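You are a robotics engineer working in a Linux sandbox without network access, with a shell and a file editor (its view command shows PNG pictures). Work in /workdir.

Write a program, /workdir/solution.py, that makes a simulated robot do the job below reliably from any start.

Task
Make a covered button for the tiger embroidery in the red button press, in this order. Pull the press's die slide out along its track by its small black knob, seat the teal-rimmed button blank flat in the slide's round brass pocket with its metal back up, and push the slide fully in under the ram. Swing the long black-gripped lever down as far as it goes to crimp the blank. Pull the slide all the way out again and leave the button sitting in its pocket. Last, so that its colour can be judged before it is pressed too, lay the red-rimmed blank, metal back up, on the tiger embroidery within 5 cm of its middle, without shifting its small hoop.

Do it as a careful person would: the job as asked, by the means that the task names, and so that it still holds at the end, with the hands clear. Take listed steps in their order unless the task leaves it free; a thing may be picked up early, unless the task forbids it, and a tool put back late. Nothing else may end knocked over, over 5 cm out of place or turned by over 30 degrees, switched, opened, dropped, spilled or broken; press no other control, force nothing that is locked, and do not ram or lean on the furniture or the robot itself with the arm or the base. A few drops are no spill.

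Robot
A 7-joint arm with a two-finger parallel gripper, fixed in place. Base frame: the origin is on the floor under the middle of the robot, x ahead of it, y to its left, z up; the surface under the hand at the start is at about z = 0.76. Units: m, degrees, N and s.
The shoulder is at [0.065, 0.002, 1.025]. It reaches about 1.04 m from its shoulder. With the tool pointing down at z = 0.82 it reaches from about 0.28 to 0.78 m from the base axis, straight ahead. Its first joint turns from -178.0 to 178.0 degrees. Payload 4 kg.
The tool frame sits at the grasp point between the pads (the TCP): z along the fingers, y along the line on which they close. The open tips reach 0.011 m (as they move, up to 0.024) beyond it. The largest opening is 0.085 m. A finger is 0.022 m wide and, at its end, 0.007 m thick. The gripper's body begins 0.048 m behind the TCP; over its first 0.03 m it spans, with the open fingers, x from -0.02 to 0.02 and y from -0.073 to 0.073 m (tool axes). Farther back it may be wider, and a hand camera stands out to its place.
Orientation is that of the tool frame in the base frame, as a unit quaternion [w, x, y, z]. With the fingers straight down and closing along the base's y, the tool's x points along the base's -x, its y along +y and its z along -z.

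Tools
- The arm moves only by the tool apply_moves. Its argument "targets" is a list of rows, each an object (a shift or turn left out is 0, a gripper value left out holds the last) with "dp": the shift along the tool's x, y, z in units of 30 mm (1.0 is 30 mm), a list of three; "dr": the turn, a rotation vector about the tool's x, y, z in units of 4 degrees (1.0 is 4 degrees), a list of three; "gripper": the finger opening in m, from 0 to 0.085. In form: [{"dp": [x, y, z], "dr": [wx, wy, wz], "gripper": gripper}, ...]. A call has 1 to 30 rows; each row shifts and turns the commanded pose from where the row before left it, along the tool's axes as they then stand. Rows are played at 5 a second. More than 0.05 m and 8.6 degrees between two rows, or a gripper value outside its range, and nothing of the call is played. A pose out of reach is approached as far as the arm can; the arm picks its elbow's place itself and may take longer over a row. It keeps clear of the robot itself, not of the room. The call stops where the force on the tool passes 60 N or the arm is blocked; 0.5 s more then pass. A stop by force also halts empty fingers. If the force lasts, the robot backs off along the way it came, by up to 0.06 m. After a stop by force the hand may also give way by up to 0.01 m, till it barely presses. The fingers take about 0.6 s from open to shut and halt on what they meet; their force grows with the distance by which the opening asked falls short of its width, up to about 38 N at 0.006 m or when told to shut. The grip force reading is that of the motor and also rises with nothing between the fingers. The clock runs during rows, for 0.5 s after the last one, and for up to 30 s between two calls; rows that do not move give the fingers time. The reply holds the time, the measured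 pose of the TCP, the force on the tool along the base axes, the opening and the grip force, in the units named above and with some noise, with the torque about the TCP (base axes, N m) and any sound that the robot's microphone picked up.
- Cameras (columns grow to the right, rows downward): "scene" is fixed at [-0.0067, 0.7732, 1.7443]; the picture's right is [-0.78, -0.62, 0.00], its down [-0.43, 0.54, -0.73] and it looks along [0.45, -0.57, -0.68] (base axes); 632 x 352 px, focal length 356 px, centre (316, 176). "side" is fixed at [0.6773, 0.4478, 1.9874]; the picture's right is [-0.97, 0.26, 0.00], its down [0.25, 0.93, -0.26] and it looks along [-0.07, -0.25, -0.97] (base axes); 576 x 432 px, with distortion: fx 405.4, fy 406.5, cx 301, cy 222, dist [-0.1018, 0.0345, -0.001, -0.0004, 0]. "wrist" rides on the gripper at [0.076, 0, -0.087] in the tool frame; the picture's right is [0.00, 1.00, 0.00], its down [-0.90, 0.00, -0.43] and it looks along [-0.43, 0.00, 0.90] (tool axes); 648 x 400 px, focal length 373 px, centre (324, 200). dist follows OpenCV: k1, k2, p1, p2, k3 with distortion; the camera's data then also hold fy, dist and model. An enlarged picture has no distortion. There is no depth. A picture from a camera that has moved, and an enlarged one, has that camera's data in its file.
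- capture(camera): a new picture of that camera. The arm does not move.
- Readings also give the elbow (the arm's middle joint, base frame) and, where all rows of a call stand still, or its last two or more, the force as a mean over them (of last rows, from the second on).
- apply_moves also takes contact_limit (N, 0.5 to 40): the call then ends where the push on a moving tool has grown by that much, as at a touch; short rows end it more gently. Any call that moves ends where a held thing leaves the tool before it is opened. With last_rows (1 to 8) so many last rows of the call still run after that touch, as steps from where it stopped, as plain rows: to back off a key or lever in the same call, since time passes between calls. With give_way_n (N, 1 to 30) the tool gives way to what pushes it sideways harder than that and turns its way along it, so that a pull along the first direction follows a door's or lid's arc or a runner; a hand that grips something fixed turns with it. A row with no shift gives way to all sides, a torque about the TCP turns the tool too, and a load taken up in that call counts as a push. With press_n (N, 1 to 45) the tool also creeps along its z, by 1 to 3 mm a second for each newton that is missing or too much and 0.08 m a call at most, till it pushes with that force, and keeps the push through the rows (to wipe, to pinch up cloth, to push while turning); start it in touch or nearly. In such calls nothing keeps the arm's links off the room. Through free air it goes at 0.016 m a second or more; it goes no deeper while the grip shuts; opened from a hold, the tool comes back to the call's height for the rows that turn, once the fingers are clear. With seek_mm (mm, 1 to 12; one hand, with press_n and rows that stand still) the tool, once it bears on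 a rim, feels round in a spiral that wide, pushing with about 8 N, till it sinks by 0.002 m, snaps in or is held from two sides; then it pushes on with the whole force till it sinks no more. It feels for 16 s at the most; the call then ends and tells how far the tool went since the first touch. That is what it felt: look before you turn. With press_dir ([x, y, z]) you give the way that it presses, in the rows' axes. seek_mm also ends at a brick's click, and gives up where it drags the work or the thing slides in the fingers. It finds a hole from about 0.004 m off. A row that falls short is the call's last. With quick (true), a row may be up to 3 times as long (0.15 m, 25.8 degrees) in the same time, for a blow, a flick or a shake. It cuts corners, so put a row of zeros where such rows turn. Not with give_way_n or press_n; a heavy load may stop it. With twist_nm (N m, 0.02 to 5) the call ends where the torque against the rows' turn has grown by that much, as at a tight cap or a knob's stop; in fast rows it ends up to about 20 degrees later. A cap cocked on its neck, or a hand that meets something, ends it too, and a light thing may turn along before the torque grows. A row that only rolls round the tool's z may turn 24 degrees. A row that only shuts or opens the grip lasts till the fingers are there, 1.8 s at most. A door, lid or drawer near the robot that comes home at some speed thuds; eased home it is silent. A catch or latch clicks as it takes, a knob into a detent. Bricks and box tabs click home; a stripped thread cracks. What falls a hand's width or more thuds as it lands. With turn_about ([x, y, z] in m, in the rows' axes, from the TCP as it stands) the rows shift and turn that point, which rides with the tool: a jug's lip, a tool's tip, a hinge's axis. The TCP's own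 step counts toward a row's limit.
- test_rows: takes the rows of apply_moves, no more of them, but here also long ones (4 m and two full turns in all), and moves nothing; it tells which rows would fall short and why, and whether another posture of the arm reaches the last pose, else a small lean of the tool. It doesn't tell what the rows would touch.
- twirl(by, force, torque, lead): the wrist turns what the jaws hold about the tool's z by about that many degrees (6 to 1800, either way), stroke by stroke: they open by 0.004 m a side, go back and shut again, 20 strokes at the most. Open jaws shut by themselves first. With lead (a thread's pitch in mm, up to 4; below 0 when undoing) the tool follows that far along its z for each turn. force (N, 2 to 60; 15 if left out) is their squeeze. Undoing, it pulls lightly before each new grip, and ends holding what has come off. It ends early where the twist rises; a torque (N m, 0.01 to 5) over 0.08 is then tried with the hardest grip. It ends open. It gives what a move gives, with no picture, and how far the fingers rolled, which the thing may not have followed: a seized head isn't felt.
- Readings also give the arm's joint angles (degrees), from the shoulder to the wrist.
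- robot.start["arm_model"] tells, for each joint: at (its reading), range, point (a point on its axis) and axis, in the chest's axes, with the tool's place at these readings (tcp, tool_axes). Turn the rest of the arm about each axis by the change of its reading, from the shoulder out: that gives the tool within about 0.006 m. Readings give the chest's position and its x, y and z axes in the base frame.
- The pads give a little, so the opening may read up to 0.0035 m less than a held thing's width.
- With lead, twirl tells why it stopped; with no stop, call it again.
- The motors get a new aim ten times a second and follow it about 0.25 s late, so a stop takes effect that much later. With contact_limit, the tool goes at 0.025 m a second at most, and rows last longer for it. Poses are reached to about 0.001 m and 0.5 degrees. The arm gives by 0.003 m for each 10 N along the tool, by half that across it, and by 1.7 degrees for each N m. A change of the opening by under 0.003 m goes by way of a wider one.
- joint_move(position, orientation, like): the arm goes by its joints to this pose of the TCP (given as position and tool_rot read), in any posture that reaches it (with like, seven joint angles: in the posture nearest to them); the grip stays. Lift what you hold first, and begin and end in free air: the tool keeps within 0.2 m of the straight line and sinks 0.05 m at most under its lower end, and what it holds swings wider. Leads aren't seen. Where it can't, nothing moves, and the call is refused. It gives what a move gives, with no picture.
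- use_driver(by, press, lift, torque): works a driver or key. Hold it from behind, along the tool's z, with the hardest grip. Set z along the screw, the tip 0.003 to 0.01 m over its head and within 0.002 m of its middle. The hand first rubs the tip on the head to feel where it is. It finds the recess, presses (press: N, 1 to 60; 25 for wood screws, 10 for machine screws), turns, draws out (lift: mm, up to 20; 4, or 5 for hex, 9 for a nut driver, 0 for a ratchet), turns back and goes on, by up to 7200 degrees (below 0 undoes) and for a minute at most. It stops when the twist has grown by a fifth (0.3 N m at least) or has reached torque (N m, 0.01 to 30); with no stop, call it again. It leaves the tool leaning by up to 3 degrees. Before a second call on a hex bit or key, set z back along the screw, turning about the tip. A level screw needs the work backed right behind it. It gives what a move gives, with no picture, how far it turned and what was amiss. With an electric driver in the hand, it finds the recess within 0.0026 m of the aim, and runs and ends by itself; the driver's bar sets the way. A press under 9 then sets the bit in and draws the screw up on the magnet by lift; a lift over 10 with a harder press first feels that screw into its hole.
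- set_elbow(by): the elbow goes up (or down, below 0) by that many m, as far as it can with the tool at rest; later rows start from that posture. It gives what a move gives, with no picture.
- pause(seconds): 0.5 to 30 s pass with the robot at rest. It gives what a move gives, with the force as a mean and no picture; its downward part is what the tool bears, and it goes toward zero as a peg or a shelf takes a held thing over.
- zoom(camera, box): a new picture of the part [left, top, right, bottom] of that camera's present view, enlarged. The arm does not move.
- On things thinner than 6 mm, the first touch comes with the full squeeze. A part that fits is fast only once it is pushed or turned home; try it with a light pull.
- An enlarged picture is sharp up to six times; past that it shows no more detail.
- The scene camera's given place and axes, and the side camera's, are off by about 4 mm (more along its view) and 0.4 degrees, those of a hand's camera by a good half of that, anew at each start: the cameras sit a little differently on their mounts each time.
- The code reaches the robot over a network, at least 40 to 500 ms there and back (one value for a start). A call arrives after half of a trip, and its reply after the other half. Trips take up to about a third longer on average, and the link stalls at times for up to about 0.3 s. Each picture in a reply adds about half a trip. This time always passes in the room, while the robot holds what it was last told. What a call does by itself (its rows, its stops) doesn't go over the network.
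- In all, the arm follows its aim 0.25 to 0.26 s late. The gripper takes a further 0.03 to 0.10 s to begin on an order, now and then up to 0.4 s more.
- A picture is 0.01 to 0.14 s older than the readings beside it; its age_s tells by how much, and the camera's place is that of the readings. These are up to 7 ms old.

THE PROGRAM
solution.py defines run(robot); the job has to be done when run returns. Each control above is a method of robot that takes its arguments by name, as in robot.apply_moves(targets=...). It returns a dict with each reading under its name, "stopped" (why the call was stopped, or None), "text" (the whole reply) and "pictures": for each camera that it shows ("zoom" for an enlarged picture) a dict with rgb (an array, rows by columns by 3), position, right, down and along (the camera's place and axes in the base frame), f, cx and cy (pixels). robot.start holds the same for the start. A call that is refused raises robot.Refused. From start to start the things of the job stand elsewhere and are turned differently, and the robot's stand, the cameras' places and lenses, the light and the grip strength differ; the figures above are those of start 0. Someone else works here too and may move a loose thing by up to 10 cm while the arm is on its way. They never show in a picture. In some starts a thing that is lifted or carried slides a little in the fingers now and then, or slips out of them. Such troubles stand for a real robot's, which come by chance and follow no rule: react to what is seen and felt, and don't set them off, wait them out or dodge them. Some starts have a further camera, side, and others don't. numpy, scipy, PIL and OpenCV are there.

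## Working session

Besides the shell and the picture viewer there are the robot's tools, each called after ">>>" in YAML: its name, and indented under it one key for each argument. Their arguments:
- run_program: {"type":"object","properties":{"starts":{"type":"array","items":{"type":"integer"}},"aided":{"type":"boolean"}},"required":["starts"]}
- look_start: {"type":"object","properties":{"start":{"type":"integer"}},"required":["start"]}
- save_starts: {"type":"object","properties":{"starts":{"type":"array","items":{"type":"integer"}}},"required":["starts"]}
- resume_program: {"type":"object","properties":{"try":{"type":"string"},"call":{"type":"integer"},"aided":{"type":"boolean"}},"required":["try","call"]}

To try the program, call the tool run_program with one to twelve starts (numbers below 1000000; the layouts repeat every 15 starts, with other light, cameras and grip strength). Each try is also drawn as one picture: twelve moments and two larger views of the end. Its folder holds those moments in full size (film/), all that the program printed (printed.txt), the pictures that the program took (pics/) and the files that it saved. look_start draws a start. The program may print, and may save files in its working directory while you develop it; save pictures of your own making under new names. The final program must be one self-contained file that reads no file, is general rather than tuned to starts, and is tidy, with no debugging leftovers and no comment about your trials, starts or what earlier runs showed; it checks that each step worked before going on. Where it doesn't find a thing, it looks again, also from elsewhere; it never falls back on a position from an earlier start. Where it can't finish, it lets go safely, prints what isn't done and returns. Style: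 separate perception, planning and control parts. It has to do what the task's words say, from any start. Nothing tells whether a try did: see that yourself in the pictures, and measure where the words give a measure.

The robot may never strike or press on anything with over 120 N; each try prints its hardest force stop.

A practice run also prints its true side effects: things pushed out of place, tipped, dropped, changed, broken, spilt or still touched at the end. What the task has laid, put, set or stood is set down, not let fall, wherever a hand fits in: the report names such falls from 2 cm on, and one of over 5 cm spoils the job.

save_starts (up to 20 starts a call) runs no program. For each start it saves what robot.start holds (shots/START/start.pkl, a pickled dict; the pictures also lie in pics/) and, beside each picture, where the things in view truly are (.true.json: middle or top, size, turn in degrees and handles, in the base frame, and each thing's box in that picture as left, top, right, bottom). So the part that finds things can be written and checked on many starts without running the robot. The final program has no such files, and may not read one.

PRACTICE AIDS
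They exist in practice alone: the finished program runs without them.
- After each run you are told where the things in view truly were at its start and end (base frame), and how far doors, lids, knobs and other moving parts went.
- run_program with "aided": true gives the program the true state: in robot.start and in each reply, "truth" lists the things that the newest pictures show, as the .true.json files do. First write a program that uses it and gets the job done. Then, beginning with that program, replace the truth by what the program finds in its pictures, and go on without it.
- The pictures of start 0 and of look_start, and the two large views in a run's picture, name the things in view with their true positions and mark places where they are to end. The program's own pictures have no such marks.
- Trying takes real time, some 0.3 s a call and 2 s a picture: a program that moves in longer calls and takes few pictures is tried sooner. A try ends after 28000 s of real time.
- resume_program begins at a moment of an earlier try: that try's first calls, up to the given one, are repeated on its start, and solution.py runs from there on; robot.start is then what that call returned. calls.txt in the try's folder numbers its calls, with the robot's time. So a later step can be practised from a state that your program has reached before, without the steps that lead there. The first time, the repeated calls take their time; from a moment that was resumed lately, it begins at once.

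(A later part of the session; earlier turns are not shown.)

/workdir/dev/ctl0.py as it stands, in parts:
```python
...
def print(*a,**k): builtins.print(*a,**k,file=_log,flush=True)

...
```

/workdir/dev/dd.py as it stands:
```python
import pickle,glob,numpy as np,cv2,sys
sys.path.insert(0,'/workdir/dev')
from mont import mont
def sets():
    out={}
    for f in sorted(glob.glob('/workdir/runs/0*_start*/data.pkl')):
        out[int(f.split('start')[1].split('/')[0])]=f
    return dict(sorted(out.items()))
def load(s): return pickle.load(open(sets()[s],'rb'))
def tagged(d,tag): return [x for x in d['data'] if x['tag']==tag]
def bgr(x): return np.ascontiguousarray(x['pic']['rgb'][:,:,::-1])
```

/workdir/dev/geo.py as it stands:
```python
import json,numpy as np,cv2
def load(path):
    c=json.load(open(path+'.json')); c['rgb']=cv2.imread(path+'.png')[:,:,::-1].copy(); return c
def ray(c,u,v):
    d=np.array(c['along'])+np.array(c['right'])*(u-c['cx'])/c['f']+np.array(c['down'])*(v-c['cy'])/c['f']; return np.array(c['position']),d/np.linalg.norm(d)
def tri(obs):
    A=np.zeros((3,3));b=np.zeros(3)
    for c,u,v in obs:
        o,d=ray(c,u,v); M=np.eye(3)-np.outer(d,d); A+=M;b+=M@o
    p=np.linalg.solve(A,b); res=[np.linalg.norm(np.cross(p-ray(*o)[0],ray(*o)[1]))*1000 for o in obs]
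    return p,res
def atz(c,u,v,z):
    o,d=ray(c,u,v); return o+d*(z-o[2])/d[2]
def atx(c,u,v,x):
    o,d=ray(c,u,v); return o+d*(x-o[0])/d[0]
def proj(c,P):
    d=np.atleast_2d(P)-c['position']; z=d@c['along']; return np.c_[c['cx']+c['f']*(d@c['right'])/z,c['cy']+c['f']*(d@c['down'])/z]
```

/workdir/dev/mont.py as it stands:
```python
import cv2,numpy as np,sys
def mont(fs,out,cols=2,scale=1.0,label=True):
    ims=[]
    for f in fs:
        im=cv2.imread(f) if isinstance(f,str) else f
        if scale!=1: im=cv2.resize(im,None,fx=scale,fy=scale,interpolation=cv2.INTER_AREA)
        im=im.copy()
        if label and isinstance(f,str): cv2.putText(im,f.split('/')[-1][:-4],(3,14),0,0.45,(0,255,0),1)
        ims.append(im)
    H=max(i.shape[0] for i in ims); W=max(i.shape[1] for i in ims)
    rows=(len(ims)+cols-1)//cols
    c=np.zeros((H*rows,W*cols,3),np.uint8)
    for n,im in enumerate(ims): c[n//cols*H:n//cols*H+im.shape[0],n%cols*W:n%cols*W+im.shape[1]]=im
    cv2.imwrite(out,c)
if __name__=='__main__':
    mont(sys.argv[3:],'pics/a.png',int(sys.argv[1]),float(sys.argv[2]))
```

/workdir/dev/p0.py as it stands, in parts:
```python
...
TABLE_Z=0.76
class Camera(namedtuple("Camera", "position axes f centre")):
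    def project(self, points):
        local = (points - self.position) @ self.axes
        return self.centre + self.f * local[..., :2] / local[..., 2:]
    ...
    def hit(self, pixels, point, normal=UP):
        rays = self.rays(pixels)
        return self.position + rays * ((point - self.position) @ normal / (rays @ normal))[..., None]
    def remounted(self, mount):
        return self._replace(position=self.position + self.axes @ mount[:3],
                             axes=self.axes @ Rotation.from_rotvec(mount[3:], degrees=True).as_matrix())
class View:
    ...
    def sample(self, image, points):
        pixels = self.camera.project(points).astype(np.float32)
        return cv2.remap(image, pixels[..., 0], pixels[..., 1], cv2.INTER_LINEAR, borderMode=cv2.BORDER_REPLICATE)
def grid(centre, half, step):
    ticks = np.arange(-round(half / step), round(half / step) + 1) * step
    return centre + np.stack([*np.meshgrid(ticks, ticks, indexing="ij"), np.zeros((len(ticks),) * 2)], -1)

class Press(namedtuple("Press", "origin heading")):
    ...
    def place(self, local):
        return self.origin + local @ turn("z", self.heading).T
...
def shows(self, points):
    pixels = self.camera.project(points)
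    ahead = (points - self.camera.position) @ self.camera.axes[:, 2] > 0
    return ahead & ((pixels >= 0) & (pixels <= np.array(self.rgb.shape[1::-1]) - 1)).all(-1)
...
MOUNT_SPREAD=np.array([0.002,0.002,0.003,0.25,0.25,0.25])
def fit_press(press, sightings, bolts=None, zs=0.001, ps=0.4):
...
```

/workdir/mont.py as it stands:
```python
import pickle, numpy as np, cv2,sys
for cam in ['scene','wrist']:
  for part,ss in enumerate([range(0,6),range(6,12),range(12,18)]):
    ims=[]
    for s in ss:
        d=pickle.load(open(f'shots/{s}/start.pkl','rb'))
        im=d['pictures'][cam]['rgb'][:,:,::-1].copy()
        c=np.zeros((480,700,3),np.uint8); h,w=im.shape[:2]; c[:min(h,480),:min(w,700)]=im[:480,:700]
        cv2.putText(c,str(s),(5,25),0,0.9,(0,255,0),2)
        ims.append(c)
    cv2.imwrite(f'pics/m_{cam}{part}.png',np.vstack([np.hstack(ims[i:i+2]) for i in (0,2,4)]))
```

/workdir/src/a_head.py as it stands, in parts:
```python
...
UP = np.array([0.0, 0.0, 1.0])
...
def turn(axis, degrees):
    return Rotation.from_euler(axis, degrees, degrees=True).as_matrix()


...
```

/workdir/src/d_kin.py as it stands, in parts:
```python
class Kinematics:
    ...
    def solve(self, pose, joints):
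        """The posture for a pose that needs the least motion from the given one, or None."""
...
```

```bash
cd /workdir && cat > dev/t9.py <<'E'
import sys,time; sys.path.insert(0,'/workdir/dev')
from dd import *
from p0 import *
np.set_printoptions(suppress=True,precision=2,linewidth=200)
D=pickle.load(open('/workdir/dev/bolts.pkl','rb'))
def bolts(b): return np.array([[b[0],-b[2],b[3]],[b[0],b[2],b[3]],[b[1],-b[2],b[3]],[b[1],b[2],b[3]]])/1000
def f(x):
    B=bolts(x[:4]); r=[]
    for k,(s,(O,h,si)) in enumerate(D.items()):
        y=x[4+10*k:14+10*k]; m=y[4:]*MOUNT_SPREAD; p=Press(O+y[:3]/1000,h+y[3]); P=p.place(B)
        r+=[(Camera(*c).remounted(m).project(P[n])-px)/0.3 for c,n,px in si]+[y[4:],y[:3]/0.5,[y[3]/0.2]]
    return np.concatenate(r)
x0=np.r_[-120,68,45,16.5,np.zeros(10*len(D))]
fit=least_squares(f,x0,loss='soft_l1',f_scale=2); print(fit.x[:4],np.sqrt(np.mean(fit.fun**2)))
B=bolts(fit.x[:4])
for k,(s,(O,h,si)) in enumerate(D.items()):
    p,m,ft=fit_press(Press(O,h),[(Camera(*c),n,px) for c,n,px in si],B,zs=0.0005)
    y=fit.x[4+10*k:14+10*k]
    print(s,(p.origin-O)*1000,'%.2f'%(p.heading-h),m[:3]*1000,m[3:],'rms px %.2f'%(np.sqrt(np.mean(ft.fun[:-7]**2))*0.4),'| ref',y[4:7]*MOUNT_SPREAD[:3]*1000,y[7:]*.25)
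E
python3 dev/t9.py
```

```text
[-119.95   69.13   44.89   15.55] 0.7011026160001651
4 [-0.32 -0.24 -0.25] -0.05 [ 0.01 -0.44 -0.5 ] [-0.21 -0.01  0.15] rms px 0.17 | ref [ 0.03 -0.51 -0.39] [-0.22 -0.    0.15]
5 [ 0.33 -0.12  0.33] -0.11 [ 1.42 -4.02  1.87] [-0.07  0.03  0.03] rms px 0.19 | ref [ 1.34 -4.1   1.84] [-0.08  0.05  0.01]
16 [ 0.02 -0.28 -0.11] -0.34 [ 1.34 -0.74 -1.72] [-0.13 -0.06  0.22] rms px 0.24 | ref [ 1.11 -0.84 -1.68] [-0.13 -0.01  0.17]
17 [-0.31 -0.59  0.56] -0.20 [ 1.12  1.15 -0.06] [-0.36 -0.    0.08] rms px 0.17 | ref [ 1.03  1.35 -0.11] [-0.36  0.04  0.04]
18 [-1.11 -1.33  0.18] 0.04 [-1.56 -0.02 -0.03] [-0.08 -0.14 -0.19] rms px 0.19 | ref [-1.08  0.03 -0.08] [-0.08 -0.12 -0.22]
21 [-1.    1.04  0.25] -0.05 [ 3.25 -2.35 -0.14] [ 0.1  -0.07  0.23] rms px 0.32 | ref [ 3.12 -2.35  0.05] [ 0.09 -0.12  0.3 ]
22 [ 0.22 -0.64  0.09] 0.14 [ 0.1  -1.34 -3.42] [0.02 0.01 0.11] rms px 0.14 | ref [ 0.42 -1.42 -3.51] [ 0.02 -0.03  0.14]
23 [-0.29 -0.07 -0.04] -0.02 [-0.44  1.74 -1.53] [-0.19 -0.19 -0.08] rms px 0.21 | ref [-0.38  1.8  -1.5 ] [-0.2  -0.2  -0.09]
24 [0.59 0.32 0.23] 0.02 [ 1.    1.92 -4.2 ] [-0.19  0.04  0.06] rms px 0.17 | ref [ 0.97  1.96 -4.44] [-0.19  0.02  0.08]
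25 [-0.05  0.08 -0.25] -0.12 [1.51 0.64 3.73] [-0.   -0.03 -0.11] rms px 0.24 | ref [1.4  0.55 3.82] [-0.   -0.02 -0.14]
26 [ 0.13  0.55 -0.05] -0.20 [-1.76 -0.52  3.3 ] [ 0.2  -0.34  0.17] rms px 0.22 | ref [-2.04 -0.63  3.33] [ 0.2  -0.33  0.15]
27 [-0.17 -0.46 -0.4 ] -0.26 [0.18 1.49 0.36] [-0.41 -0.19  0.11] rms px 0.18 | ref [0.07 1.37 0.47] [-0.43 -0.15  0.07]
29 [ 0.79  0.4  -0.27] 0.02 [ 0.87 -1.01 -1.72] [ 0.02 -0.06  0.23] rms px 0.17 | ref [ 0.85 -1.2  -1.67] [ 0.01 -0.11  0.28]
```

```bash
cd /workdir && sed -i 's/^BOLTS=.*/BOLTS=np.array([[-0.120,-0.045,0.0155],[-0.120,0.045,0.0155],[0.0692,-0.045,0.0155],[0.0692,0.045,0.0155]])/' dev/p0.py && cat >> dev/p0.py <<'E'

BLANK_RADIUS=0.01435; BACK_RADIUS=0.0106; BACK_HEIGHT=0.009
Disc=namedtuple("Disc","centre normal")
def pick_values(image, pixels):
    pixels = pixels.astype(np.float32)
    return cv2.remap(image, pixels[..., 0], pixels[..., 1], cv2.INTER_LINEAR, borderMode=cv2.BORDER_REPLICATE)
def back_outlines(view, colour, near):
    """Outlines, in pixels, of the metal backs that a rim of this colour encloses."""
    size = view.camera.f * BACK_RADIUS / ((near - view.camera.position) @ view.camera.axes[:, 2])
    tint = cv2.GaussianBlur(view.tint[colour], (0, 0), size / 30)
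    rims = (tint > 0.3).astype(np.uint8)
    contours, tree = cv2.findContours(rims, cv2.RETR_CCOMP, cv2.CHAIN_APPROX_NONE)
    for contour, links in zip(contours, tree[0] if contours else []):
        if links[3] < 0 or len(contour) < 20: continue
        middle, lengths, _ = cv2.fitEllipse(contour)
        if not (0.7 < max(lengths) / (2 * size) < 1.4 and cv2.contourArea(contour) > 0.9 * np.pi / 4 * np.prod(lengths)): continue
        points = contour[np.linspace(0, len(contour), 60, endpoint=False).astype(int), 0].astype(float)
        outward = (points - middle) / np.linalg.norm(points - middle, axis=1, keepdims=True)
        steps = np.linspace(-1, 1, 41) * max(2.5, 0.08 * size)
        metal = view.rgb[..., 0 if colour == "teal" else 1]
        profile = pick_values(metal, points[:, None] + steps[:, None] * outward[:, None])
        inner, outer = profile[:, :4].mean(1, keepdims=True), profile[:, -4:].mean(1, keepdims=True)
        share = np.clip((profile - outer) / np.maximum(inner - outer, 1.0), 0, 1)
        yield points + (steps[0] + share.mean(1) * (steps[-1] - steps[0]))[:, None] * outward
def fit_disc(camera, outline, radius, near, height=None):
    start = camera.hit(outline.mean(0), near)
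    scale = camera.f / np.linalg.norm(start - camera.position)
    def unpack(x): return Disc(x[:3], Rotation.from_rotvec([*x[3:], 0.0], degrees=True).apply(UP))
    def misfit(x):
        disc = unpack(x)
        off = np.linalg.norm(camera.hit(outline, *disc) - disc.centre, axis=1) - radius
        return np.r_[off / 0.0002, x[3:] / 10.0, [] if height is None else (x[2] - height) / 0.0001]
    fit = least_squares(misfit, np.r_[start, 0.0, 0.0], x_scale=[0.001] * 3 + [1, 1], loss="soft_l1")
    return unpack(fit.x), np.sqrt(np.mean(fit.fun[:len(outline)]**2))*0.2
E
cat > dev/t10.py <<'E'
import sys,time; sys.path.insert(0,'/workdir/dev')
from dd import *
from p0 import *
np.set_printoptions(suppress=True,precision=1,linewidth=200,floatmode='fixed')
D=pickle.load(open('/workdir/dev/bolts.pkl','rb'))
Z={}
for s,(O,h,si) in D.items():
    p,m,ft=fit_press(Press(O,h),[(Camera(*c),n,px) for c,n,px in si],zs=0.0005)
    d=load(s)
    for x in d['data']:
        if x['tag'] not in('over','overz','hover','hoverz'): continue
        v=View(x['pic'],m)
        Bs=[np.array(t['centre']) for t in x['truth'] if t['name']=='button blank']
        if not Bs: continue
        B=min(Bs,key=lambda b:np.linalg.norm(v.camera.project(b)-[324,200])); B[2]=0.769
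        got=[]
        for c in('teal','red'):
            for o in back_outlines(v,c,B):
                dsc,rms=fit_disc(v.camera,o,BACK_RADIUS,B)
                if np.linalg.norm(dsc.centre-B)>0.05: continue
                d2,_=fit_disc(v.camera,o,BACK_RADIUS,B,0.769)
                got.append((c,(dsc.centre-B)*1000,np.degrees(np.arccos(dsc.normal[2])),rms,(v.camera.hit(v.camera.project(dsc.centre),B)-B)[:2]*1000))
                Z.setdefault(x['tag'],[]).append(np.r_[got[-1][1],got[-1][2],got[-1][4]])
        if x['tag']=='hoverz' or len(got)!=1: print(s,x['tag'],*['%s %s tilt %.1f rms %.2f onplane %s'%g for g in got])
for k,v in Z.items(): print(k,len(v),np.mean(v,0),np.std(v,0))
E
python3 dev/t10.py
```

```text
4 over
4 hoverz
4 hoverz red [ 0.6  2.4 -3.9] tilt 1.0 rms 0.06 onplane [-0.7 -0.2]
5 over
5 hoverz teal [ 2.5  1.5 -3.5] tilt 0.4 rms 0.07 onplane [ 0.2 -0.1]
5 hoverz red [ 1.0  2.2 -3.0] tilt 1.5 rms 0.22 onplane [0.2 0.1]
16 over
16 hoverz teal [-3.0  0.1 -4.7] tilt 1.5 rms 0.13 onplane [ 0.2 -1.4]
16 hoverz red [ 1.2  2.3 -4.1] tilt 1.2 rms 0.13 onplane [-0.9  0.1]
17 hoverz teal [-3.3 -1.0 -4.4] tilt 3.9 rms 0.13 onplane [-0.1 -0.7]
17 hoverz red [-0.2  1.6 -2.3] tilt 0.8 rms 0.05 onplane [-0.7  0.0]
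18 over
18 hoverz teal [-0.0  1.1 -3.4] tilt 3.6 rms 0.13 onplane [ 1.0 -1.1]
18 over
18 hoverz red [ 1.2 -1.8 -3.6] tilt 0.6 rms 0.07 onplane [-1.3 -1.2]
21 hoverz teal [-4.2 -1.7 -5.4] tilt 3.8 rms 0.15 onplane [-0.0 -1.3]
21 hoverz red [-1.1  2.8 -3.7] tilt 1.0 rms 0.09 onplane [-2.0  0.3]
22 hoverz teal [-1.9  2.1 -4.5] tilt 1.6 rms 0.13 onplane [ 0.4 -0.3]
22 hoverz red [ 2.5  0.1 -3.3] tilt 0.9 rms 0.12 onplane [ 0.3 -0.8]
23 over
23 hoverz teal [ 1.5  0.7 -3.5] tilt 0.3 rms 0.08 onplane [-0.8 -0.4]
23 hoverz red [ 1.7  1.7 -4.6] tilt 0.4 rms 0.06 onplane [-0.8 -0.4]
24 over
24 hoverz teal [ 1.6  1.2 -2.9] tilt 1.9 rms 0.15 onplane [-0.1  0.0]
24 over
24 hoverz red [ 1.0  1.9 -3.3] tilt 1.1 rms 0.07 onplane [-0.0 -0.2]
25 hover
25 hoverz teal [-4.0  0.4 -5.1] tilt 3.2 rms 0.14 onplane [-0.5 -0.9]
25 hoverz red [-3.8 -2.9 -6.0] tilt 2.2 rms 0.14 onplane [ 0.1 -0.9]
26 over
26 hoverz teal [-3.5  0.7 -4.0] tilt 0.8 rms 0.12 onplane [-0.6 -0.2]
26 hoverz red [-4.2 -2.0 -5.8] tilt 1.4 rms 0.06 onplane [-0.1 -0.3]
27 over
27 hoverz teal [-2.6  0.7 -4.0] tilt 3.6 rms 0.17 onplane [0.2 0.3]
27 over
27 hoverz red [ 0.6  1.8 -3.6] tilt 0.9 rms 0.07 onplane [-0.8 -0.3]
29 over
29 hoverz teal [-0.8  2.4 -4.2] tilt 2.9 rms 0.15 onplane [ 0.6 -0.5]
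29 hoverz red [ 1.6  0.7 -3.4] tilt 0.9 rms 0.07 onplane [-0.9  0.1]
overz 26 [-0.5 -0.5 -4.4  5.5  0.1 -0.5] [1.3 0.7 8.6 4.8 0.6 0.6]
hover 25 [-0.3 -0.5 -1.4  2.5 -0.3 -0.8] [1.4 2.2 1.9 1.3 0.7 1.8]
over 14 [-0.9 -0.4 -8.2  5.9  0.0 -0.4] [1.5 0.9 1.7 1.5 0.5 0.6]
hoverz 25 [-0.6  0.8 -4.0  1.7 -0.3 -0.4] [2.3 1.5 0.9 1.1 0.7 0.5]
```

```bash
cd /workdir && cat > dev/t11.py <<'E'
import sys,time; sys.path.insert(0,'/workdir/dev')
from dd import *
from p0 import *
import geo
np.set_printoptions(suppress=True,precision=2,linewidth=200,floatmode='fixed')
D=pickle.load(open('/workdir/dev/bolts.pkl','rb'))
R=[];ims=[]
for s,(O,h,si) in D.items():
    p,m,ft=fit_press(Press(O,h),[(Camera(*c),n,px) for c,n,px in si],zs=0.0005)
    d=load(s)
    for xo,xh,xw in zip(tagged(d,'overz'),tagged(d,'hoverz'),tagged(d,'hover')):
        B=min([np.array(t['centre']) for t in xo['truth'] if t['name']=='button blank'],key=lambda b:np.linalg.norm(b[:2]-xo['pic']['position'][:2])); B[2]=0.769
        r=[]
        for x in (xo,xh,xw):
            v=View(x['pic'],m)
            for c in('teal','red'):
                for o in back_outlines(v,c,B):
                    dsc,rms=fit_disc(v.camera,o,BACK_RADIUS,B)
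                    if np.linalg.norm(dsc.centre-B)<0.05:
                        r.append((v.camera,dsc))
                        if x is xh and len(ims)<12:
                            u=o.mean(0).astype(int); im=cv2.resize(bgr(x)[u[1]-90:u[1]+90,u[0]-100:u[0]+100],None,fx=2,fy=2,interpolation=cv2.INTER_CUBIC)
                            im=(255*(im/255.)**0.7).astype(np.uint8)
                            for q in o: cv2.circle(im,tuple(np.round((q-u+[100,90]+.5)*2-.5).astype(int).tolist()),1,(0,255,255),-1)
                            ims.append(im)
        if len(r)<3: continue
        A=np.zeros((3,3));b=np.zeros(3)
        for c,dsc in r[:2]:
            dd=dsc.centre-c.position; dd/=np.linalg.norm(dd); M=np.eye(3)-np.outer(dd,dd); A+=M; b+=M@c.position
        P=np.linalg.solve(A,b)
        rad=[BACK_RADIUS*np.linalg.norm(P-c.position)/np.linalg.norm(dsc.centre-c.position)*1000 for c,dsc in r]
        R.append(np.r_[(P[2]-0.76)*1000,rad,r[2][0].project(r[1][1].centre)-r[2][0].project(r[2][1].centre)])
R=np.array(R); print(np.median(R,0),R.std(0))
mont(ims,'pics/a.png',4)
E
python3 dev/t11.py
```

```text
[ 8.99 10.39 10.33 10.47 -0.04  0.04] [1.06 0.26 0.10 0.16 0.16 0.23]
```

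View /workdir/pics/a.png

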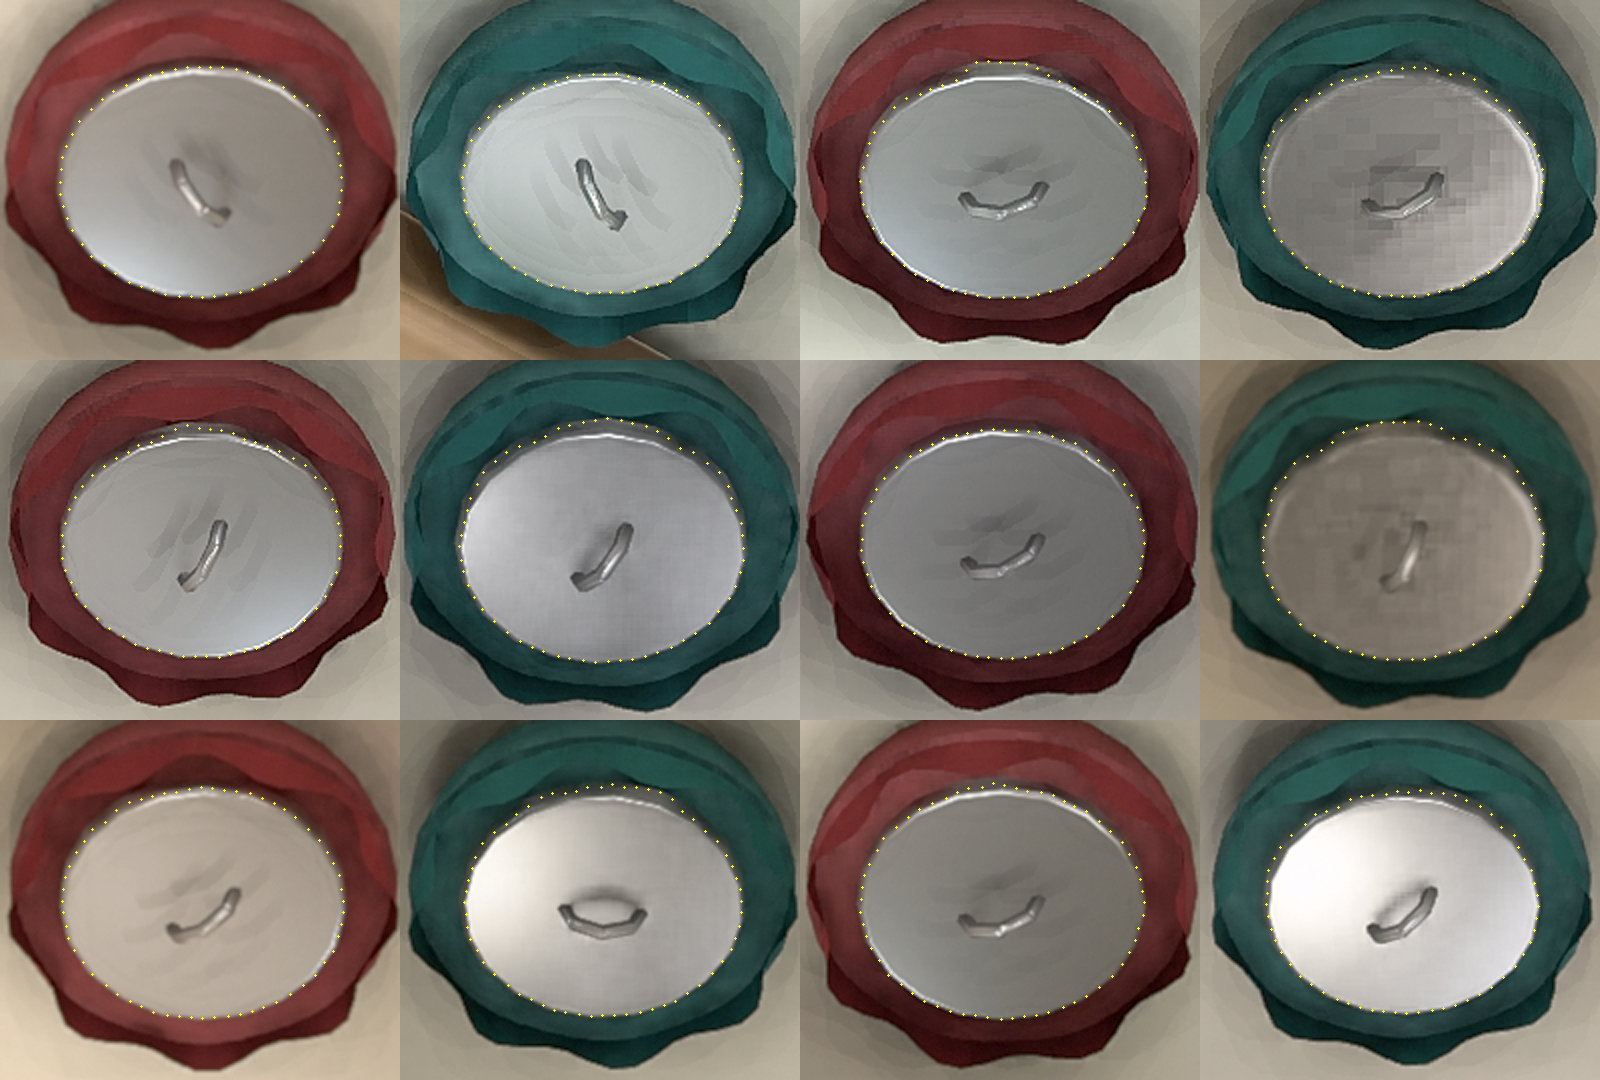

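```bash
cd /workdir && sed -i 's/BACK_RADIUS=0.0106/BACK_RADIUS=0.01033/' dev/p0.py && cat >> dev/p0.py <<'E'

def ring_contrasts(image, step, ring, surround, sectors):
    """For each sector: by how much a ring round every pixel exceeds its surround."""
    offsets = grid(np.zeros(3), np.max(surround), step)
    radius = np.linalg.norm(offsets, axis=2)
    sector = np.floor(np.arctan2(offsets[..., 1], offsets[..., 0]) / (2 * np.pi) * sectors) % sectors
    out = []
    for number in range(sectors):
        inner, outer = ((sector == number) & (radius >= low) & (radius <= high) for low, high in (ring, surround))
        out.append(cv2.filter2D(image, -1, (inner / inner.sum() - outer / outer.sum()).astype(np.float32)))
    return np.array(out)
def peaks(scores, points, least, apart, most):
    found=[]
    top = (scores == ndimage.maximum_filter(scores, apart)) & (scores > least)
    order = np.argsort(-scores[top])[:most]
    return list(zip(scores[top][order], points[top][order]))
def table_grid(view, z, step):
    middle = view.camera.hit(np.array(view.rgb.shape[1::-1]) / 2, z * UP)
    return grid(middle, 0.55 * view.rgb.shape[1] * np.linalg.norm(middle - view.camera.position) / view.camera.f, step)
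def spot_blanks(view, colour):
    step = 0.0015
    points = table_grid(view, TABLE_Z + BACK_HEIGHT, step)
    ring, surround = (0.0105, 0.0140), (0.017, 0.021)
    tint = ring_contrasts(view.sample(view.tint[colour], points), step, ring, surround, 6)
    dark = -ring_contrasts(view.sample(view.light, points), step, ring, surround, 6)
    scores = np.sort(np.minimum(tint, dark/2), 0)[:3].mean(0) * view.shows(points)
    return peaks(scores, points, 0.02, 15, 5)
def spot_hoops(view):
    step = 0.002
    points = table_grid(view, TABLE_Z + 0.012, step)
    wood = view.sample(view.tint["brass"]-view.tint["teal"], points)
    a = ring_contrasts(wood, step, (0.050, 0.054), (0.043, 0.047), 12)
    b = ring_contrasts(wood, step, (0.050, 0.054), (0.058, 0.062), 12)
    scores = np.sort(np.minimum(a, b), 0)[2:6].mean(0) * view.shows(points)
    return peaks(scores, points, 0.02, 15, 3)
E
cat > dev/t12.py <<'E'
import sys,time; sys.path.insert(0,'/workdir/dev')
from dd import *
from p0 import *
np.set_printoptions(suppress=True,precision=2,linewidth=200,floatmode='fixed')
for s in sets():
    d=load(s); t0=time.time()
    H=np.array([t for t in d['things'] if t['name']=='tiger embroidery hoop'][0]['centre'])
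    Bs=[np.array(t['centre']) for t in d['things'] if t['name']=='button blank']
    for name,f,T in (('teal',lambda v:spot_blanks(v,'teal'),Bs),('red',lambda v:spot_blanks(v,'red'),Bs),('hoop',spot_hoops,[H])):
        good=[];bad=[]
        for x in tagged(d,'survey')+(tagged(d,'hoop') if name=='hoop' else tagged(d,'over')):
            for sc,p in f(View(x['pic'])):
                e=min(np.linalg.norm((p-b)[:2]) for b in T)
                (good if e<0.015 else bad).append('%.2f%s'%(sc,'' if x['tag']=='survey' else '*')+('(%.0f)'%(e*1000) if e<0.015 else ''))
        print(s,name,*good,'| bad',*sorted(bad)[::-1][:4])
print(time.time()-t0)
E
python3 dev/t12.py
```

```text
3 teal 0.19(4) 0.04(6) 0.30*(4) 0.05*(6) | bad 0.07 0.07 0.07 0.06
3 red 0.34(5) 0.28(5) 0.39*(3) 0.35*(4) | bad 0.14 0.13 0.12 0.11
3 hoop 0.31(6) 0.27(9) 0.28*(1) | bad 0.03 0.02
4 teal 0.10(3) 0.11(4) 0.21*(1) 0.10*(4) | bad 0.08 0.07 0.06 0.06
4 red 0.19(2) 0.39*(3) 0.29*(1) | bad 0.12 0.11 0.10 0.09
4 hoop 0.15(3) 0.17(4) 0.30*(5) | bad
5 teal 0.17(3) 0.20*(4) | bad 0.09 0.07 0.05* 0.05
5 red 0.35(4) 0.29(4) 0.44*(3) 0.42*(4) | bad 0.14 0.13 0.12 0.12
5 hoop 0.28(6) 0.24(9) 0.27*(2) | bad
16 teal 0.25(4) 0.27*(1) 0.40*(7) | bad 0.08 0.07 0.07 0.06
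16 red 0.31(4) 0.42*(3) 0.41*(2) | bad 0.13 0.13 0.12 0.11
16 hoop 0.25(5) 0.28(8) 0.40*(5) | bad
17 teal 0.20(7) 0.24(7) 0.35*(3) | bad 0.09 0.07 0.06 0.05
17 red 0.22(6) 0.08(6) 0.03*(12) 0.38*(2) | bad 0.17 0.12 0.12 0.11
17 hoop 0.23(7) 0.21(10) 0.31*(7) | bad
18 teal 0.09(5) 0.23*(3) 0.04*(2) | bad 0.07 0.06 0.06 0.06
18 red 0.19(6) 0.13(3) 0.36*(5) 0.23*(4) | bad 0.12 0.11 0.11 0.09
18 hoop 0.17(11) 0.16(9) 0.35*(5) | bad 0.03
21 teal 0.11(6) 0.16(5) 0.30*(4) | bad 0.07 0.07 0.06 0.04
21 red 0.17(6) 0.26(5) 0.17*(6) 0.37*(4) | bad 0.14 0.12 0.11 0.10
21 hoop 0.23(4) 0.22(5) 0.27*(7) | bad
22 teal 0.19(4) 0.16(2) 0.33*(0) | bad 0.07 0.07 0.06 0.05
22 red 0.27(3) 0.20(1) 0.41*(6) 0.38*(1) | bad 0.13 0.11 0.11 0.11
22 hoop 0.25(4) 0.24(7) 0.39*(3) | bad
23 teal 0.26(4) 0.26(6) 0.23*(2) 0.27*(3) | bad 0.09 0.07 0.06 0.06
23 red 0.33(5) 0.09(7) 0.40*(4) 0.39*(4) | bad 0.16 0.15 0.14 0.13
23 hoop 0.36(3) 0.33(2) 0.41*(9) | bad
24 teal 0.07(6) 0.15*(3) 0.27*(7) | bad 0.07 0.06 0.05 0.04
24 red 0.17(4) 0.38*(7) 0.25*(4) | bad 0.11 0.11 0.11 0.10
24 hoop 0.12(5) 0.13(5) 0.24*(10) | bad
25 teal 0.15(2) 0.12(3) 0.31*(1) 0.31*(1) | bad 0.07 0.06 0.06 0.06
25 red 0.18(2) 0.20(2) 0.40*(2) 0.33*(1) | bad 0.12 0.12 0.10 0.10
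25 hoop 0.17(3) 0.17(4) 0.23*(6) | bad
26 teal 0.13(7) 0.15(6) 0.19*(4) 0.28*(4) | bad 0.07 0.06 0.05 0.05
26 red 0.20(6) 0.05*(1) 0.32*(3) | bad 0.10 0.10 0.09 0.09
26 hoop 0.17(10) 0.18(4) 0.24*(9) | bad
27 teal 0.21*(4) | bad 0.07 0.07 0.06 0.05
27 red 0.13(6) 0.38*(5) 0.27*(3) | bad 0.11 0.10 0.10 0.09
27 hoop 0.16(7) 0.16(5) 0.28*(8) | bad
29 teal 0.08(1) 0.10(4) 0.16*(1) 0.03*(8) | bad 0.07 0.07 0.06 0.06
29 red 0.15(3) 0.16*(6) 0.28*(1) | bad 0.14 0.11 0.10 0.09
29 hoop 0.19(4) 0.17(4) 0.37*(2) | bad
7.107869863510132
```

```bash
cd /workdir && cat >> dev/p0.py <<'E'

def spot_rings(view):
    step = 0.0015
    points = table_grid(view, TABLE_Z + BACK_HEIGHT, step)
    ring = (0.0110, 0.0140)
    light=view.sample(view.light, points)
    outer = -ring_contrasts(light, step, ring, (0.017, 0.021), 8)
    inner = -ring_contrasts(light, step, ring, (0.003, 0.008), 8)
    scores = np.minimum(np.sort(outer, 0)[:4].mean(0), 2*np.sort(inner, 0)[:4].mean(0)) * view.shows(points)
    return peaks(scores, points, 0.05, 15, 6)
E
cat > dev/t13.py <<'E'
import sys,time; sys.path.insert(0,'/workdir/dev')
from dd import *
from p0 import *
np.set_printoptions(suppress=True,precision=2,linewidth=200,floatmode='fixed')
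for s in sets():
    d=load(s); t0=time.time()
    Bs=[np.array(t['centre']) for t in d['things'] if t['name']=='button blank']
    res={};bad=[]
    for x in tagged(d,'survey')+tagged(d,'over'):
        v=View(x['pic'])
        for sc,p in spot_rings(v):
            e=[np.linalg.norm((p-b)[:2]) for b in Bs]
            t='%.2f%s'%(sc,'' if x['tag']=='survey' else '*')
            if min(e)<0.015: res.setdefault(tuple(Bs[np.argmin(e)][:2].round(2).tolist()),[]).append(t)
            else: bad.append(t)
    print(s,*['%s %s'%(k,' '.join(v)) for k,v in res.items()],'| bad',*sorted(bad)[::-1][:4])
print(time.time()-t0)
E
python3 dev/t13.py
```

```text
3 | bad
4 | bad
5 | bad
16 | bad
17 | bad
18 | bad
21 | bad
22 | bad
23 | bad
24 | bad
25 | bad
26 | bad
27 | bad
29 | bad
1.9776558876037598/workdir/dev/p0.py:143: RuntimeWarning: invalid value encountered in divide
  out.append(cv2.filter2D(image, -1, (inner / inner.sum() - outer / outer.sum()).astype(np.float32)))
```

```bash
cd /workdir && sed -i 's/np.max(surround), step)/np.max([ring, surround]), step)/' dev/p0.py && python3 dev/t13.py; python3 dev/t12.py | grep hoop
```

```text
3 (0.14, -0.3) 0.76 0.78* 0.23* (0.32, -0.31) 0.74 0.69 0.84* 0.77* (0.5, -0.56) 0.22 0.26 | bad 0.41 0.38 0.25* 0.25
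4 (0.37, 0.26) 0.47 0.20* 0.66* (0.31, -0.01) 0.46 0.51 0.73* (0.7, 0.01) 0.25 0.13 (0.31, 0.06) 0.36* | bad 0.28 0.26 0.26 0.20
5 (0.74, 0.16) 0.17 0.30 (0.36, 0.32) 0.80 0.70 0.68* 0.96* (0.51, 0.06) 0.49 0.51* 0.07* | bad 0.54 0.44 0.42 0.33*
16 (0.35, -0.16) 0.77 0.81* 0.92* (0.7, -0.04) 0.25 0.28 (0.39, 0.13) 0.76 0.70* 0.93* | bad 0.38 0.37 0.20 0.19
17 (0.34, 0.35) 0.61 0.22 0.83* (0.34, 0.04) 0.65 0.72 0.75* (0.74, 0.16) 0.32 0.09 | bad 0.34 0.34 0.24 0.20
18 (0.32, -0.31) 0.50 0.37 0.71* 0.60* (0.14, -0.3) 0.47 0.68* 0.15* (0.5, -0.56) 0.13 0.22 | bad 0.28 0.25 0.24 0.19
21 (0.37, 0.33) 0.53 0.60 0.28* 0.83* (0.36, 0.04) 0.58 0.67 0.81* (0.74, 0.06) 0.29 0.08 | bad 0.43 0.37 0.35 0.26
22 (0.21, -0.23) 0.62 0.61 0.83* (0.53, -0.52) 0.14 0.26 (0.42, -0.05) 0.68 0.56 0.45* 0.84* | bad 0.32 0.31 0.24 0.24
23 (0.42, 0.06) 0.77 0.24 0.85* 0.83* (0.45, -0.04) 0.67 0.65 0.59* 0.60* (0.7, 0.01) 0.34 0.41 | bad 0.47 0.38 0.32 0.31*
24 (0.42, 0.3) 0.42 0.30* 0.63* (0.47, 0.03) 0.34 0.59* 0.67* (0.74, 0.16) 0.20 | bad 0.26 0.24 0.23 0.23
25 (0.33, -0.12) 0.56 0.40 0.73* 0.56* (0.7, 0.01) 0.19 0.29 (0.32, 0.16) 0.51 0.55 0.31* 0.79* | bad 0.27 0.27 0.26* 0.26*
26 (0.36, -0.12) 0.60 0.63 0.66* 0.71* (0.7, -0.04) 0.18 0.26 (0.31, 0.12) 0.55 0.12* 0.79* | bad 0.26 0.25 0.21 0.21
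27 (0.38, 0.19) 0.34 0.35* 0.68* (0.7, 0.01) 0.23 0.09 (0.27, -0.04) 0.11 0.66* | bad 0.25 0.25 0.24 0.20
29 (0.16, -0.32) 0.47 0.56 0.63* (0.53, -0.52) 0.11 0.24 (0.39, -0.11) 0.44 0.10* 0.68* | bad 0.27 0.25 0.20 0.19
2.8152618408203125
3 hoop 0.31(6) 0.27(9) 0.29*(1) | bad 0.02
4 hoop 0.15(3) 0.17(4) 0.30*(5) | bad
5 hoop 0.29(6) 0.24(9) 0.29*(2) | bad
16 hoop 0.25(5) 0.28(8) 0.40*(5) | bad
17 hoop 0.23(7) 0.21(10) 0.31*(7) | bad
18 hoop 0.17(11) 0.16(9) 0.35*(5) | bad
21 hoop 0.23(4) 0.22(5) 0.27*(7) | bad
22 hoop 0.25(4) 0.25(7) 0.41*(3) | bad
23 hoop 0.36(3) 0.33(2) 0.41*(10) | bad
24 hoop 0.12(5) 0.13(5) 0.24*(10) | bad
25 hoop 0.17(3) 0.17(4) 0.23*(6) | bad
26 hoop 0.17(10) 0.18(4) 0.25*(9) | bad 0.03*
27 hoop 0.16(7) 0.16(5) 0.28*(8) | bad
29 hoop 0.20(4) 0.17(4) 0.38*(2) | bad
```

```bash
cd /workdir && cut -c1-260 runs/008_start0/printed.txt | head -60; cat runs/008_start0/calls.txt | tail -5; grep -n "blank" runs/007_start0/printed.txt | cut -c1-250
```

```text
88 127.2 s apply_moves
89 129.8 s apply_moves
90 131.9 s apply_moves
91 132.1 s zoom
92 133.8 s apply_moves
```

```bash
cd /workdir && ls runs/008_start0 runs/007_start0; cut -c1-260 runs/008_start0/log.txt | head -60;  grep -n "blank" runs/007_start0/log.txt | cut -c1-250
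```

```text
runs/007_start0:
calls.txt
film
film.png
log.txt
pics
printed.txt
solution.py

runs/008_start0:
calls.txt
film
film.png
log.txt
pics
printed.txt
solution.py
go room 12 [0.7994, -0.025, 1.1152] err [-2.  -1.   0.4] 0.26  F [-0.2, 0.5, -0.1] o 0.0402 0.1
  q [-34.   37.7 -55.6  81.6  70.8  30.3 130.9] 90.6
grip 0.060 [0.7992, -0.0252, 1.1153]   F [-0.1, -0.1, 0.3] o 0.0604 0.1
move [0.8853, -0.0218, 1.0536] err [ 1.9  2.2 -3.8] 0.27  F [-0.5, -0.1, 0.6] o 0.0604 0.0
  settled 2 [0.8834, -0.0238, 1.0578] err [0.  0.2 0.4] 0.23  F [-0.3, 0.0, -0.2] o 0.0604 0.1
grip 0.000 [0.8834, -0.024, 1.0577]   F [-0.4, -0.1, 0.1] o 0.0236 37.7
 10 Ft   0.8 Fr   0.8 Fy   0.9 r 173.6 ang 9.2 o 23.6 [0.0, -0.07, 0.02]  
 20 Ft   3.0 Fr  -1.5 Fy   0.5 r 174.5 ang 18.2 o 23.6 [0.06, -0.28, 0.07]  
 30 Ft   4.8 Fr  -2.1 Fy   2.1 r 174.9 ang 27.5 o 23.6 [-0.03, -0.38, 0.03]  [('press lever', 29.6), ('press ram', 0.0099)]
 40 Ft   5.8 Fr  -2.9 Fy  -0.1 r 175.8 ang 37.1 o 23.6 [-0.02, -0.39, 0.02]  
 50 Ft   5.1 Fr  -3.9 Fy   0.5 r 175.8 ang 46.6 o 23.6 [-0.15, -0.3, -0.09]  
 60 Ft   3.4 Fr  -4.9 Fy   0.8 r 175.8 ang 55.9 o 23.6 [0.01, -0.37, 0.0]  [('press lever', 60.0), ('press ram', 0.02)]
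 70 Ft   3.3 Fr  -4.2 Fy  -0.5 r 175.1 ang 65.4 o 23.6 [0.09, -0.37, 0.02]  
 75 Ft   3.2 Fr  -4.2 Fy   1.5 r 174.8 ang 70.0 o 23.6 [-0.02, -0.38, -0.04]  
 80 Ft   3.2 Fr  -2.9 Fy   0.6 r 174.4 ang 74.4 o 23.6 [0.0, -0.38, 0.03]  [('press lever', 79.8), ('press ram', 0.0266)]
 83 Ft   4.6 Fr  -1.5 Fy   1.2 r 174.2 ang 77.5 o 23.6 [0.07, -0.32, 0.02]  [('press lever', 83.0), ('press ram', 0.0277)]
 86 Ft  11.9 Fr  -1.1 Fy   0.3 r 174.0 ang 78.5 o 23.6 [0.16, -0.26, 0.43]  [('press lever', 84.0), ('press ram', 0.028)]
 88 Ft  18.3 Fr   0.4 Fy  -0.9 r 173.9 ang 78.8 o 23.6 [0.13, -0.07, 0.01]  [('press lever', 84.2), ('press ram', 0.0281)]
 90 Ft  25.0 Fr  -0.5 Fy   1.4 r 174.1 ang 78.9 o 23.6 [0.14, -0.19, -0.02]  [('press lever', 84.3), ('press ram', 0.0281)]
 92 Ft  30.7 Fr   0.7 Fy  -0.6 r 174.2 ang 79.1 o 23.6 [0.1, -0.29, 0.01]  [('press lever', 84.4), ('press ram', 0.0281)]
 94 Ft  37.4 Fr   1.7 Fy   1.0 r 174.2 ang 79.4 o 23.6 [-0.02, -0.37, 0.03]  [('press lever', 84.6), ('press ram', 0.0282)]
 70 Ft   1.4 Fr  -4.5 Fy   0.7 r 174.7 ang 67.2 o 23.6 [0.02, 0.26, 0.04]  
 45 Ft  -0.8 Fr   1.4 Fy   1.7 r 175.9 ang 43.5 o 23.6 [0.09, 0.18, 0.2]  
 20 Ft   0.9 Fr   3.5 Fy   1.4 r 175.1 ang 18.6 o 23.6 [-0.01, 0.24, 0.03]  
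  5 Ft  -0.8 Fr  -1.6 Fy  -0.6 r 173.7 ang 4.3 o 23.6 [-0.02, 0.2, 0.22]  
grip 0.060 [0.869, -0.0239, 1.0591]   F [0.4, -0.3, -0.6] o 0.0595 0.0
[('press lever', -0.0), ('press ram', 0.0)]
move [0.7865, -0.0233, 1.1149] err [-0.1  0.7 -0.9] 0.15  F [0.2, -0.1, -0.5] o 0.0595 0.0
12:0.08 {'name': 'button blank', 'centre': [0.306, 0.126, 0.767], 'size': [0.029, 0.029, 0.014], 'yaw': 133.0, 'tilt': 0, 'foot_top_z': [0.76, 0.774]}
34:{'name': 'button blank', 'centre': [0.78, 0.009, 0.793], 'size': [0.029, 0.029, 0.014], 'yaw': -79.0, 'tilt': 0, 'foot_top_z': [0.785, 0.8]}
46:-0.0 {'name': 'button blank', 'centre': [0.86, 0.009, 0.793], 'size': [0.029, 0.029, 0.014], 'yaw': -79.0, 'tilt': 0, 'foot_top_z': [0.785, 0.8]}
80:0.0797 {'name': 'button blank', 'centre': [0.781, 0.009, 0.793], 'size': [0.029, 0.029, 0.014], 'yaw': -79.0, 'tilt': 0, 'foot_top_z': [0.785, 0.8]}
```

```bash
cd /workdir && cat > dev/layouts.py <<'E'
import pickle,glob,json,numpy as np
def layouts():
    L={}
    for s in range(15):
        T={}
        for f in glob.glob('/workdir/shots/%d/**/*.true.json'%s,recursive=True)+(glob.glob('/workdir/shots/%d/**/*.true.json'%(s+15),recursive=True)):
            j=json.load(open(f)); j=j if isinstance(j,list) else j.get('things',j.get('truth'))
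            for t in j: T[(t['name'],tuple(t.get('centre',t.get('top'))))]=t
        L[s]=list(T.values())
    return L
if __name__=='__main__':
    for s,T in layouts().items():
        st=pickle.load(open('/workdir/shots/%d/start.pkl'%s,'rb'))
        print(s,st['position'],[ (t['name'][:6],t.get('centre',t.get('top'))[:2]) for t in T if t['name'] in('button blank','tiger embroidery hoop','press ram')])
E
python3 dev/layouts.py
```

```text
0 [0.3764, -0.0163, 1.1872] [('button', [0.306, 0.126]), ('button', [0.365, 0.408]), ('tiger ', [0.613, 0.565])]
1 [0.3753, -0.0279, 1.1511] [('button', [0.354, -0.164]), ('button', [0.394, 0.126]), ('tiger ', [0.614, 0.551])]
2 [0.3611, 0.1051, 1.1506] [('button', [0.338, 0.043]), ('button', [0.342, 0.348]), ('tiger ', [0.563, 0.591])]
3 [0.37, -0.0678, 1.1892] [('button', [0.14, -0.305]), ('button', [0.322, -0.309]), ('tiger ', [0.687, 0.018]), ('tiger ', [0.687, 0.019])]
4 [0.3599, 0.1089, 1.2209] [('button', [0.314, -0.012]), ('button', [0.368, 0.261]), ('tiger ', [0.538, 0.439])]
5 [0.3328, -0.1753, 1.2105] [('button', [0.507, 0.059]), ('button', [0.357, 0.324]), ('tiger ', [0.528, 0.566])]
6 [0.3871, 0.2477, 1.151] [('button', [0.361, 0.039]), ('button', [0.372, 0.329]), ('tiger ', [0.57, 0.492])]
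7 [0.1108, -0.3596, 1.1508] [('button', [0.212, -0.226]), ('button', [0.421, -0.052]), ('tiger ', [0.689, -0.114])]
8 [0.3762, -0.0164, 1.1506] [('button', [0.452, -0.037]), ('button', [0.417, 0.065]), ('tiger ', [0.605, 0.412])]
9 [0.3267, 0.2701, 1.1904] [('button', [0.473, 0.033]), ('button', [0.421, 0.3]), ('tiger ', [0.651, 0.576])]
10 [0.3729, 0.0536, 1.1507] [('button', [0.332, -0.119]), ('button', [0.324, 0.165]), ('tiger ', [0.533, 0.398])]
11 [0.3445, -0.1512, 1.1779] [('button', [0.361, -0.117]), ('button', [0.307, 0.118]), ('tiger ', [0.614, 0.552])]
12 [0.3681, 0.079, 1.1839] [('button', [0.271, -0.037]), ('button', [0.382, 0.188]), ('tiger ', [0.56, 0.431])]
13 [0.4122, 0.15, 1.151] [('button', [0.36, 0.03]), ('button', [0.369, 0.284]), ('tiger ', [0.529, 0.604])]
14 [0.3762, -0.0129, 1.207] [('button', [0.155, -0.319]), ('button', [0.388, -0.106]), ('tiger ', [0.769, 0.166])]
```

```bash
cd /workdir && cat > src/b_shapes.py <<'E'


def grid(centre, half, step):
    """A level square of points; its rows follow x and its columns y."""
    ticks = np.arange(-round(half / step), round(half / step) + 1) * step
    return centre + np.stack([*np.meshgrid(ticks, ticks, indexing="ij"), np.zeros((len(ticks),) * 2)], -1)


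def apart(first, second):
    """The horizontal distance between two places."""
    return float(np.linalg.norm((first - second)[:2]))


# ======================================================================================
# The shapes of the things
# ======================================================================================

TABLE_Z = 0.76

BLANK_RADIUS = 0.01435
BACK_RADIUS = 0.01033       # the blank's metal back
BACK_HEIGHT = 0.009
HOOP_RADIUS = 0.052
HOOP_HEIGHT = 0.012

# The press, in its own frame.
BOLTS = np.array([[x, y, 0.0155] for x in (-0.120, 0.0692) for y in (-0.045, 0.045)])
SLIDE_FRONT, SLIDE_BACK, SLIDE_TOP = -0.048, 0.026, 0.023
SLIDE_TRAVEL = 0.080
KNOB = np.array([-0.040, 0.0, 0.038])
KNOB_WIDTH = 0.016
POCKET_FLOOR, POCKET_RIM = 0.025, 0.031
LEVER_PIVOT = np.array([0.022, -0.034, 0.125])
LEVER_REST = -2.7           # its lean from upright, towards the front
LEVER_GRIP = 0.168          # from the pivot to where it is held
LEVER_WIDTH = 0.0235
LEVER_TOP = 0.31

# The hand, in the tool frame.
FINGER_CORNER = np.array([0.011, 0.0, 0.0233])      # the fingertips' trailing corner round a blank
CAMERA_PLACE = np.array([0.076, 0.0, -0.087])
CAMERA_PITCH = 25.5


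class Press(namedtuple("Press", "origin heading")):
    """The press's frame: the origin is on the table under the ram, and x runs in along the track."""

    def at(self, local):
        return self.origin + np.asarray(local) @ turn("z", self.heading).T

    def pocket(self, travel):
        """The middle of the pocket's floor, with the slide this far out."""
        return self.at([-travel, 0.0, POCKET_FLOOR])


class Blank(namedtuple("Blank", "back normal")):
    """A blank, by the middle of its metal back and the way that faces."""

    @property
    def foot(self):
        return self.back - BACK_HEIGHT * self.normal

    @property
    def tilt(self):
        return float(np.degrees(np.arccos(np.clip(self.normal[2], -1.0, 1.0))))

    def held_by(self, tool):
        """The same blank in a tool's frame."""
        return Blank(tool.R.T @ (self.back - tool.p), tool.R.T @ self.normal)

    def carried_to(self, tool):
        """The inverse of held_by."""
        return Blank(tool.p + tool.R @ self.back, tool.R @ self.normal)
E
cat > dev/t14.py <<'E'
import sys,time; sys.path.insert(0,'/workdir/dev')
from dd import *
from p0 import *
np.set_printoptions(suppress=True,precision=2,linewidth=200,floatmode='fixed')
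D=pickle.load(open('/workdir/dev/bolts.pkl','rb'))
def edges(view,press):
    x=np.arange(-0.14,0.04,0.0002)
    lanes=np.r_[np.linspace(-0.021,-0.015,5),np.linspace(0.015,0.021,5)]
    P=press.place(np.stack([*np.meshgrid(x,lanes,indexing='ij'),np.full((len(x),len(lanes)),0.023)],-1))
    red=np.median(np.clip(view.sample(view.tint['red'],P),0.1,0.6),1)
    g=ndimage.gaussian_filter1d(red,6,order=1)*6*2.5
    return x[g.argmin()]*1000,g.min(),x[g.argmax()]*1000,g.max(),red
for s,(O,h,si) in D.items():
    p,m,ft=fit_press(Press(O,h),[(Camera(*c),n,px) for c,n,px in si],zs=0.0005)
    d=load(s)
    out=[]
    for x in [tagged(d,'press')[i] for i in (0,2)]+tagged(d,'slide'):
        v=View(x['pic'],m); e=edges(v,p); xs=np.arange(-0.14,0.04,0.0002)
        g=ndimage.gaussian_filter1d(e[4],6,order=1)*15; k=np.abs(xs+0.048)<0.008; k2=np.abs(xs-0.026)<0.008
        out.append('%.1f (%.2f) %.1f (%.2f)'%(xs[k][g[k].argmin()]*1000,g[k].min(),xs[k2][g[k2].argmax()]*1000,g[k2].max()))
    print(s,' | '.join(out))
import geo
p=Press(np.array([0.86,0.01,0.76]),0)
for n in ('036_wrist','037_zoom','048_wrist','050_zoom','113_zoom'):
    v=View(geo.load('runs/007_start0/pics/'+n)); print(n,np.round(edges(v,p)[:4],2))
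E
python3 dev/t14.py
```

```text
4 -52.2 (-0.43) 24.4 (0.40) | -56.0 (-0.26) 30.0 (0.24) | -54.8 (-0.40) 27.6 (0.38)
5 -52.8 (-0.25) 24.2 (0.38) | -54.2 (-0.21) 25.4 (0.24) | -53.8 (-0.36) 23.2 (0.28)
16 -51.2 (-0.35) 24.0 (0.43) | -55.0 (-0.22) 26.2 (0.26) | -54.4 (-0.35) 28.2 (0.27)
17 -51.6 (-0.43) 23.4 (0.39) | -55.0 (-0.24) 29.2 (0.22) | -54.6 (-0.37) 25.4 (0.26)
18 -52.2 (-0.44) 24.2 (0.37) | -56.0 (-0.24) 28.8 (0.31) | -54.6 (-0.41) 28.8 (0.25)
21 -54.2 (-0.35) 24.4 (0.38) | -55.4 (-0.24) 29.8 (0.27) | -54.8 (-0.41) 27.0 (0.35)
22 -52.6 (-0.29) 23.6 (0.38) | -55.4 (-0.23) 27.6 (0.29) | -54.8 (-0.37) 28.2 (0.27)
23 -52.0 (-0.27) 22.6 (0.46) | -54.4 (-0.25) 28.0 (0.24) | -54.6 (-0.40) 23.6 (0.30)
24 -52.6 (-0.37) 24.2 (0.39) | -56.0 (-0.26) 28.8 (0.24) | -54.4 (-0.41) 25.4 (0.27)
25 -52.8 (-0.34) 24.6 (0.38) | -55.6 (-0.23) 28.0 (0.17) | -54.4 (-0.36) 33.6 (0.18)
26 -52.4 (-0.39) 23.8 (0.36) | -56.0 (-0.27) 29.6 (0.17) | -54.8 (-0.42) 33.8 (0.16)
27 -52.4 (-0.37) 24.4 (0.21) | -56.0 (-0.23) 29.8 (0.30) | -54.8 (-0.38) 26.0 (0.25)
29 -52.2 (-0.39) 24.2 (0.39) | -56.0 (-0.29) 30.0 (0.30) | -54.6 (-0.42) 27.8 (0.43)
036_wrist [-43.60  -0.47 -52.60   0.48]
037_zoom [-43.40  -0.49 -52.80   0.49]
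048_wrist [-129.80   -0.45  -52.40    0.45]
050_zoom [-140.00    0.00  -53.00    0.49]
113_zoom [-140.00    0.00  -52.40    0.49]
```

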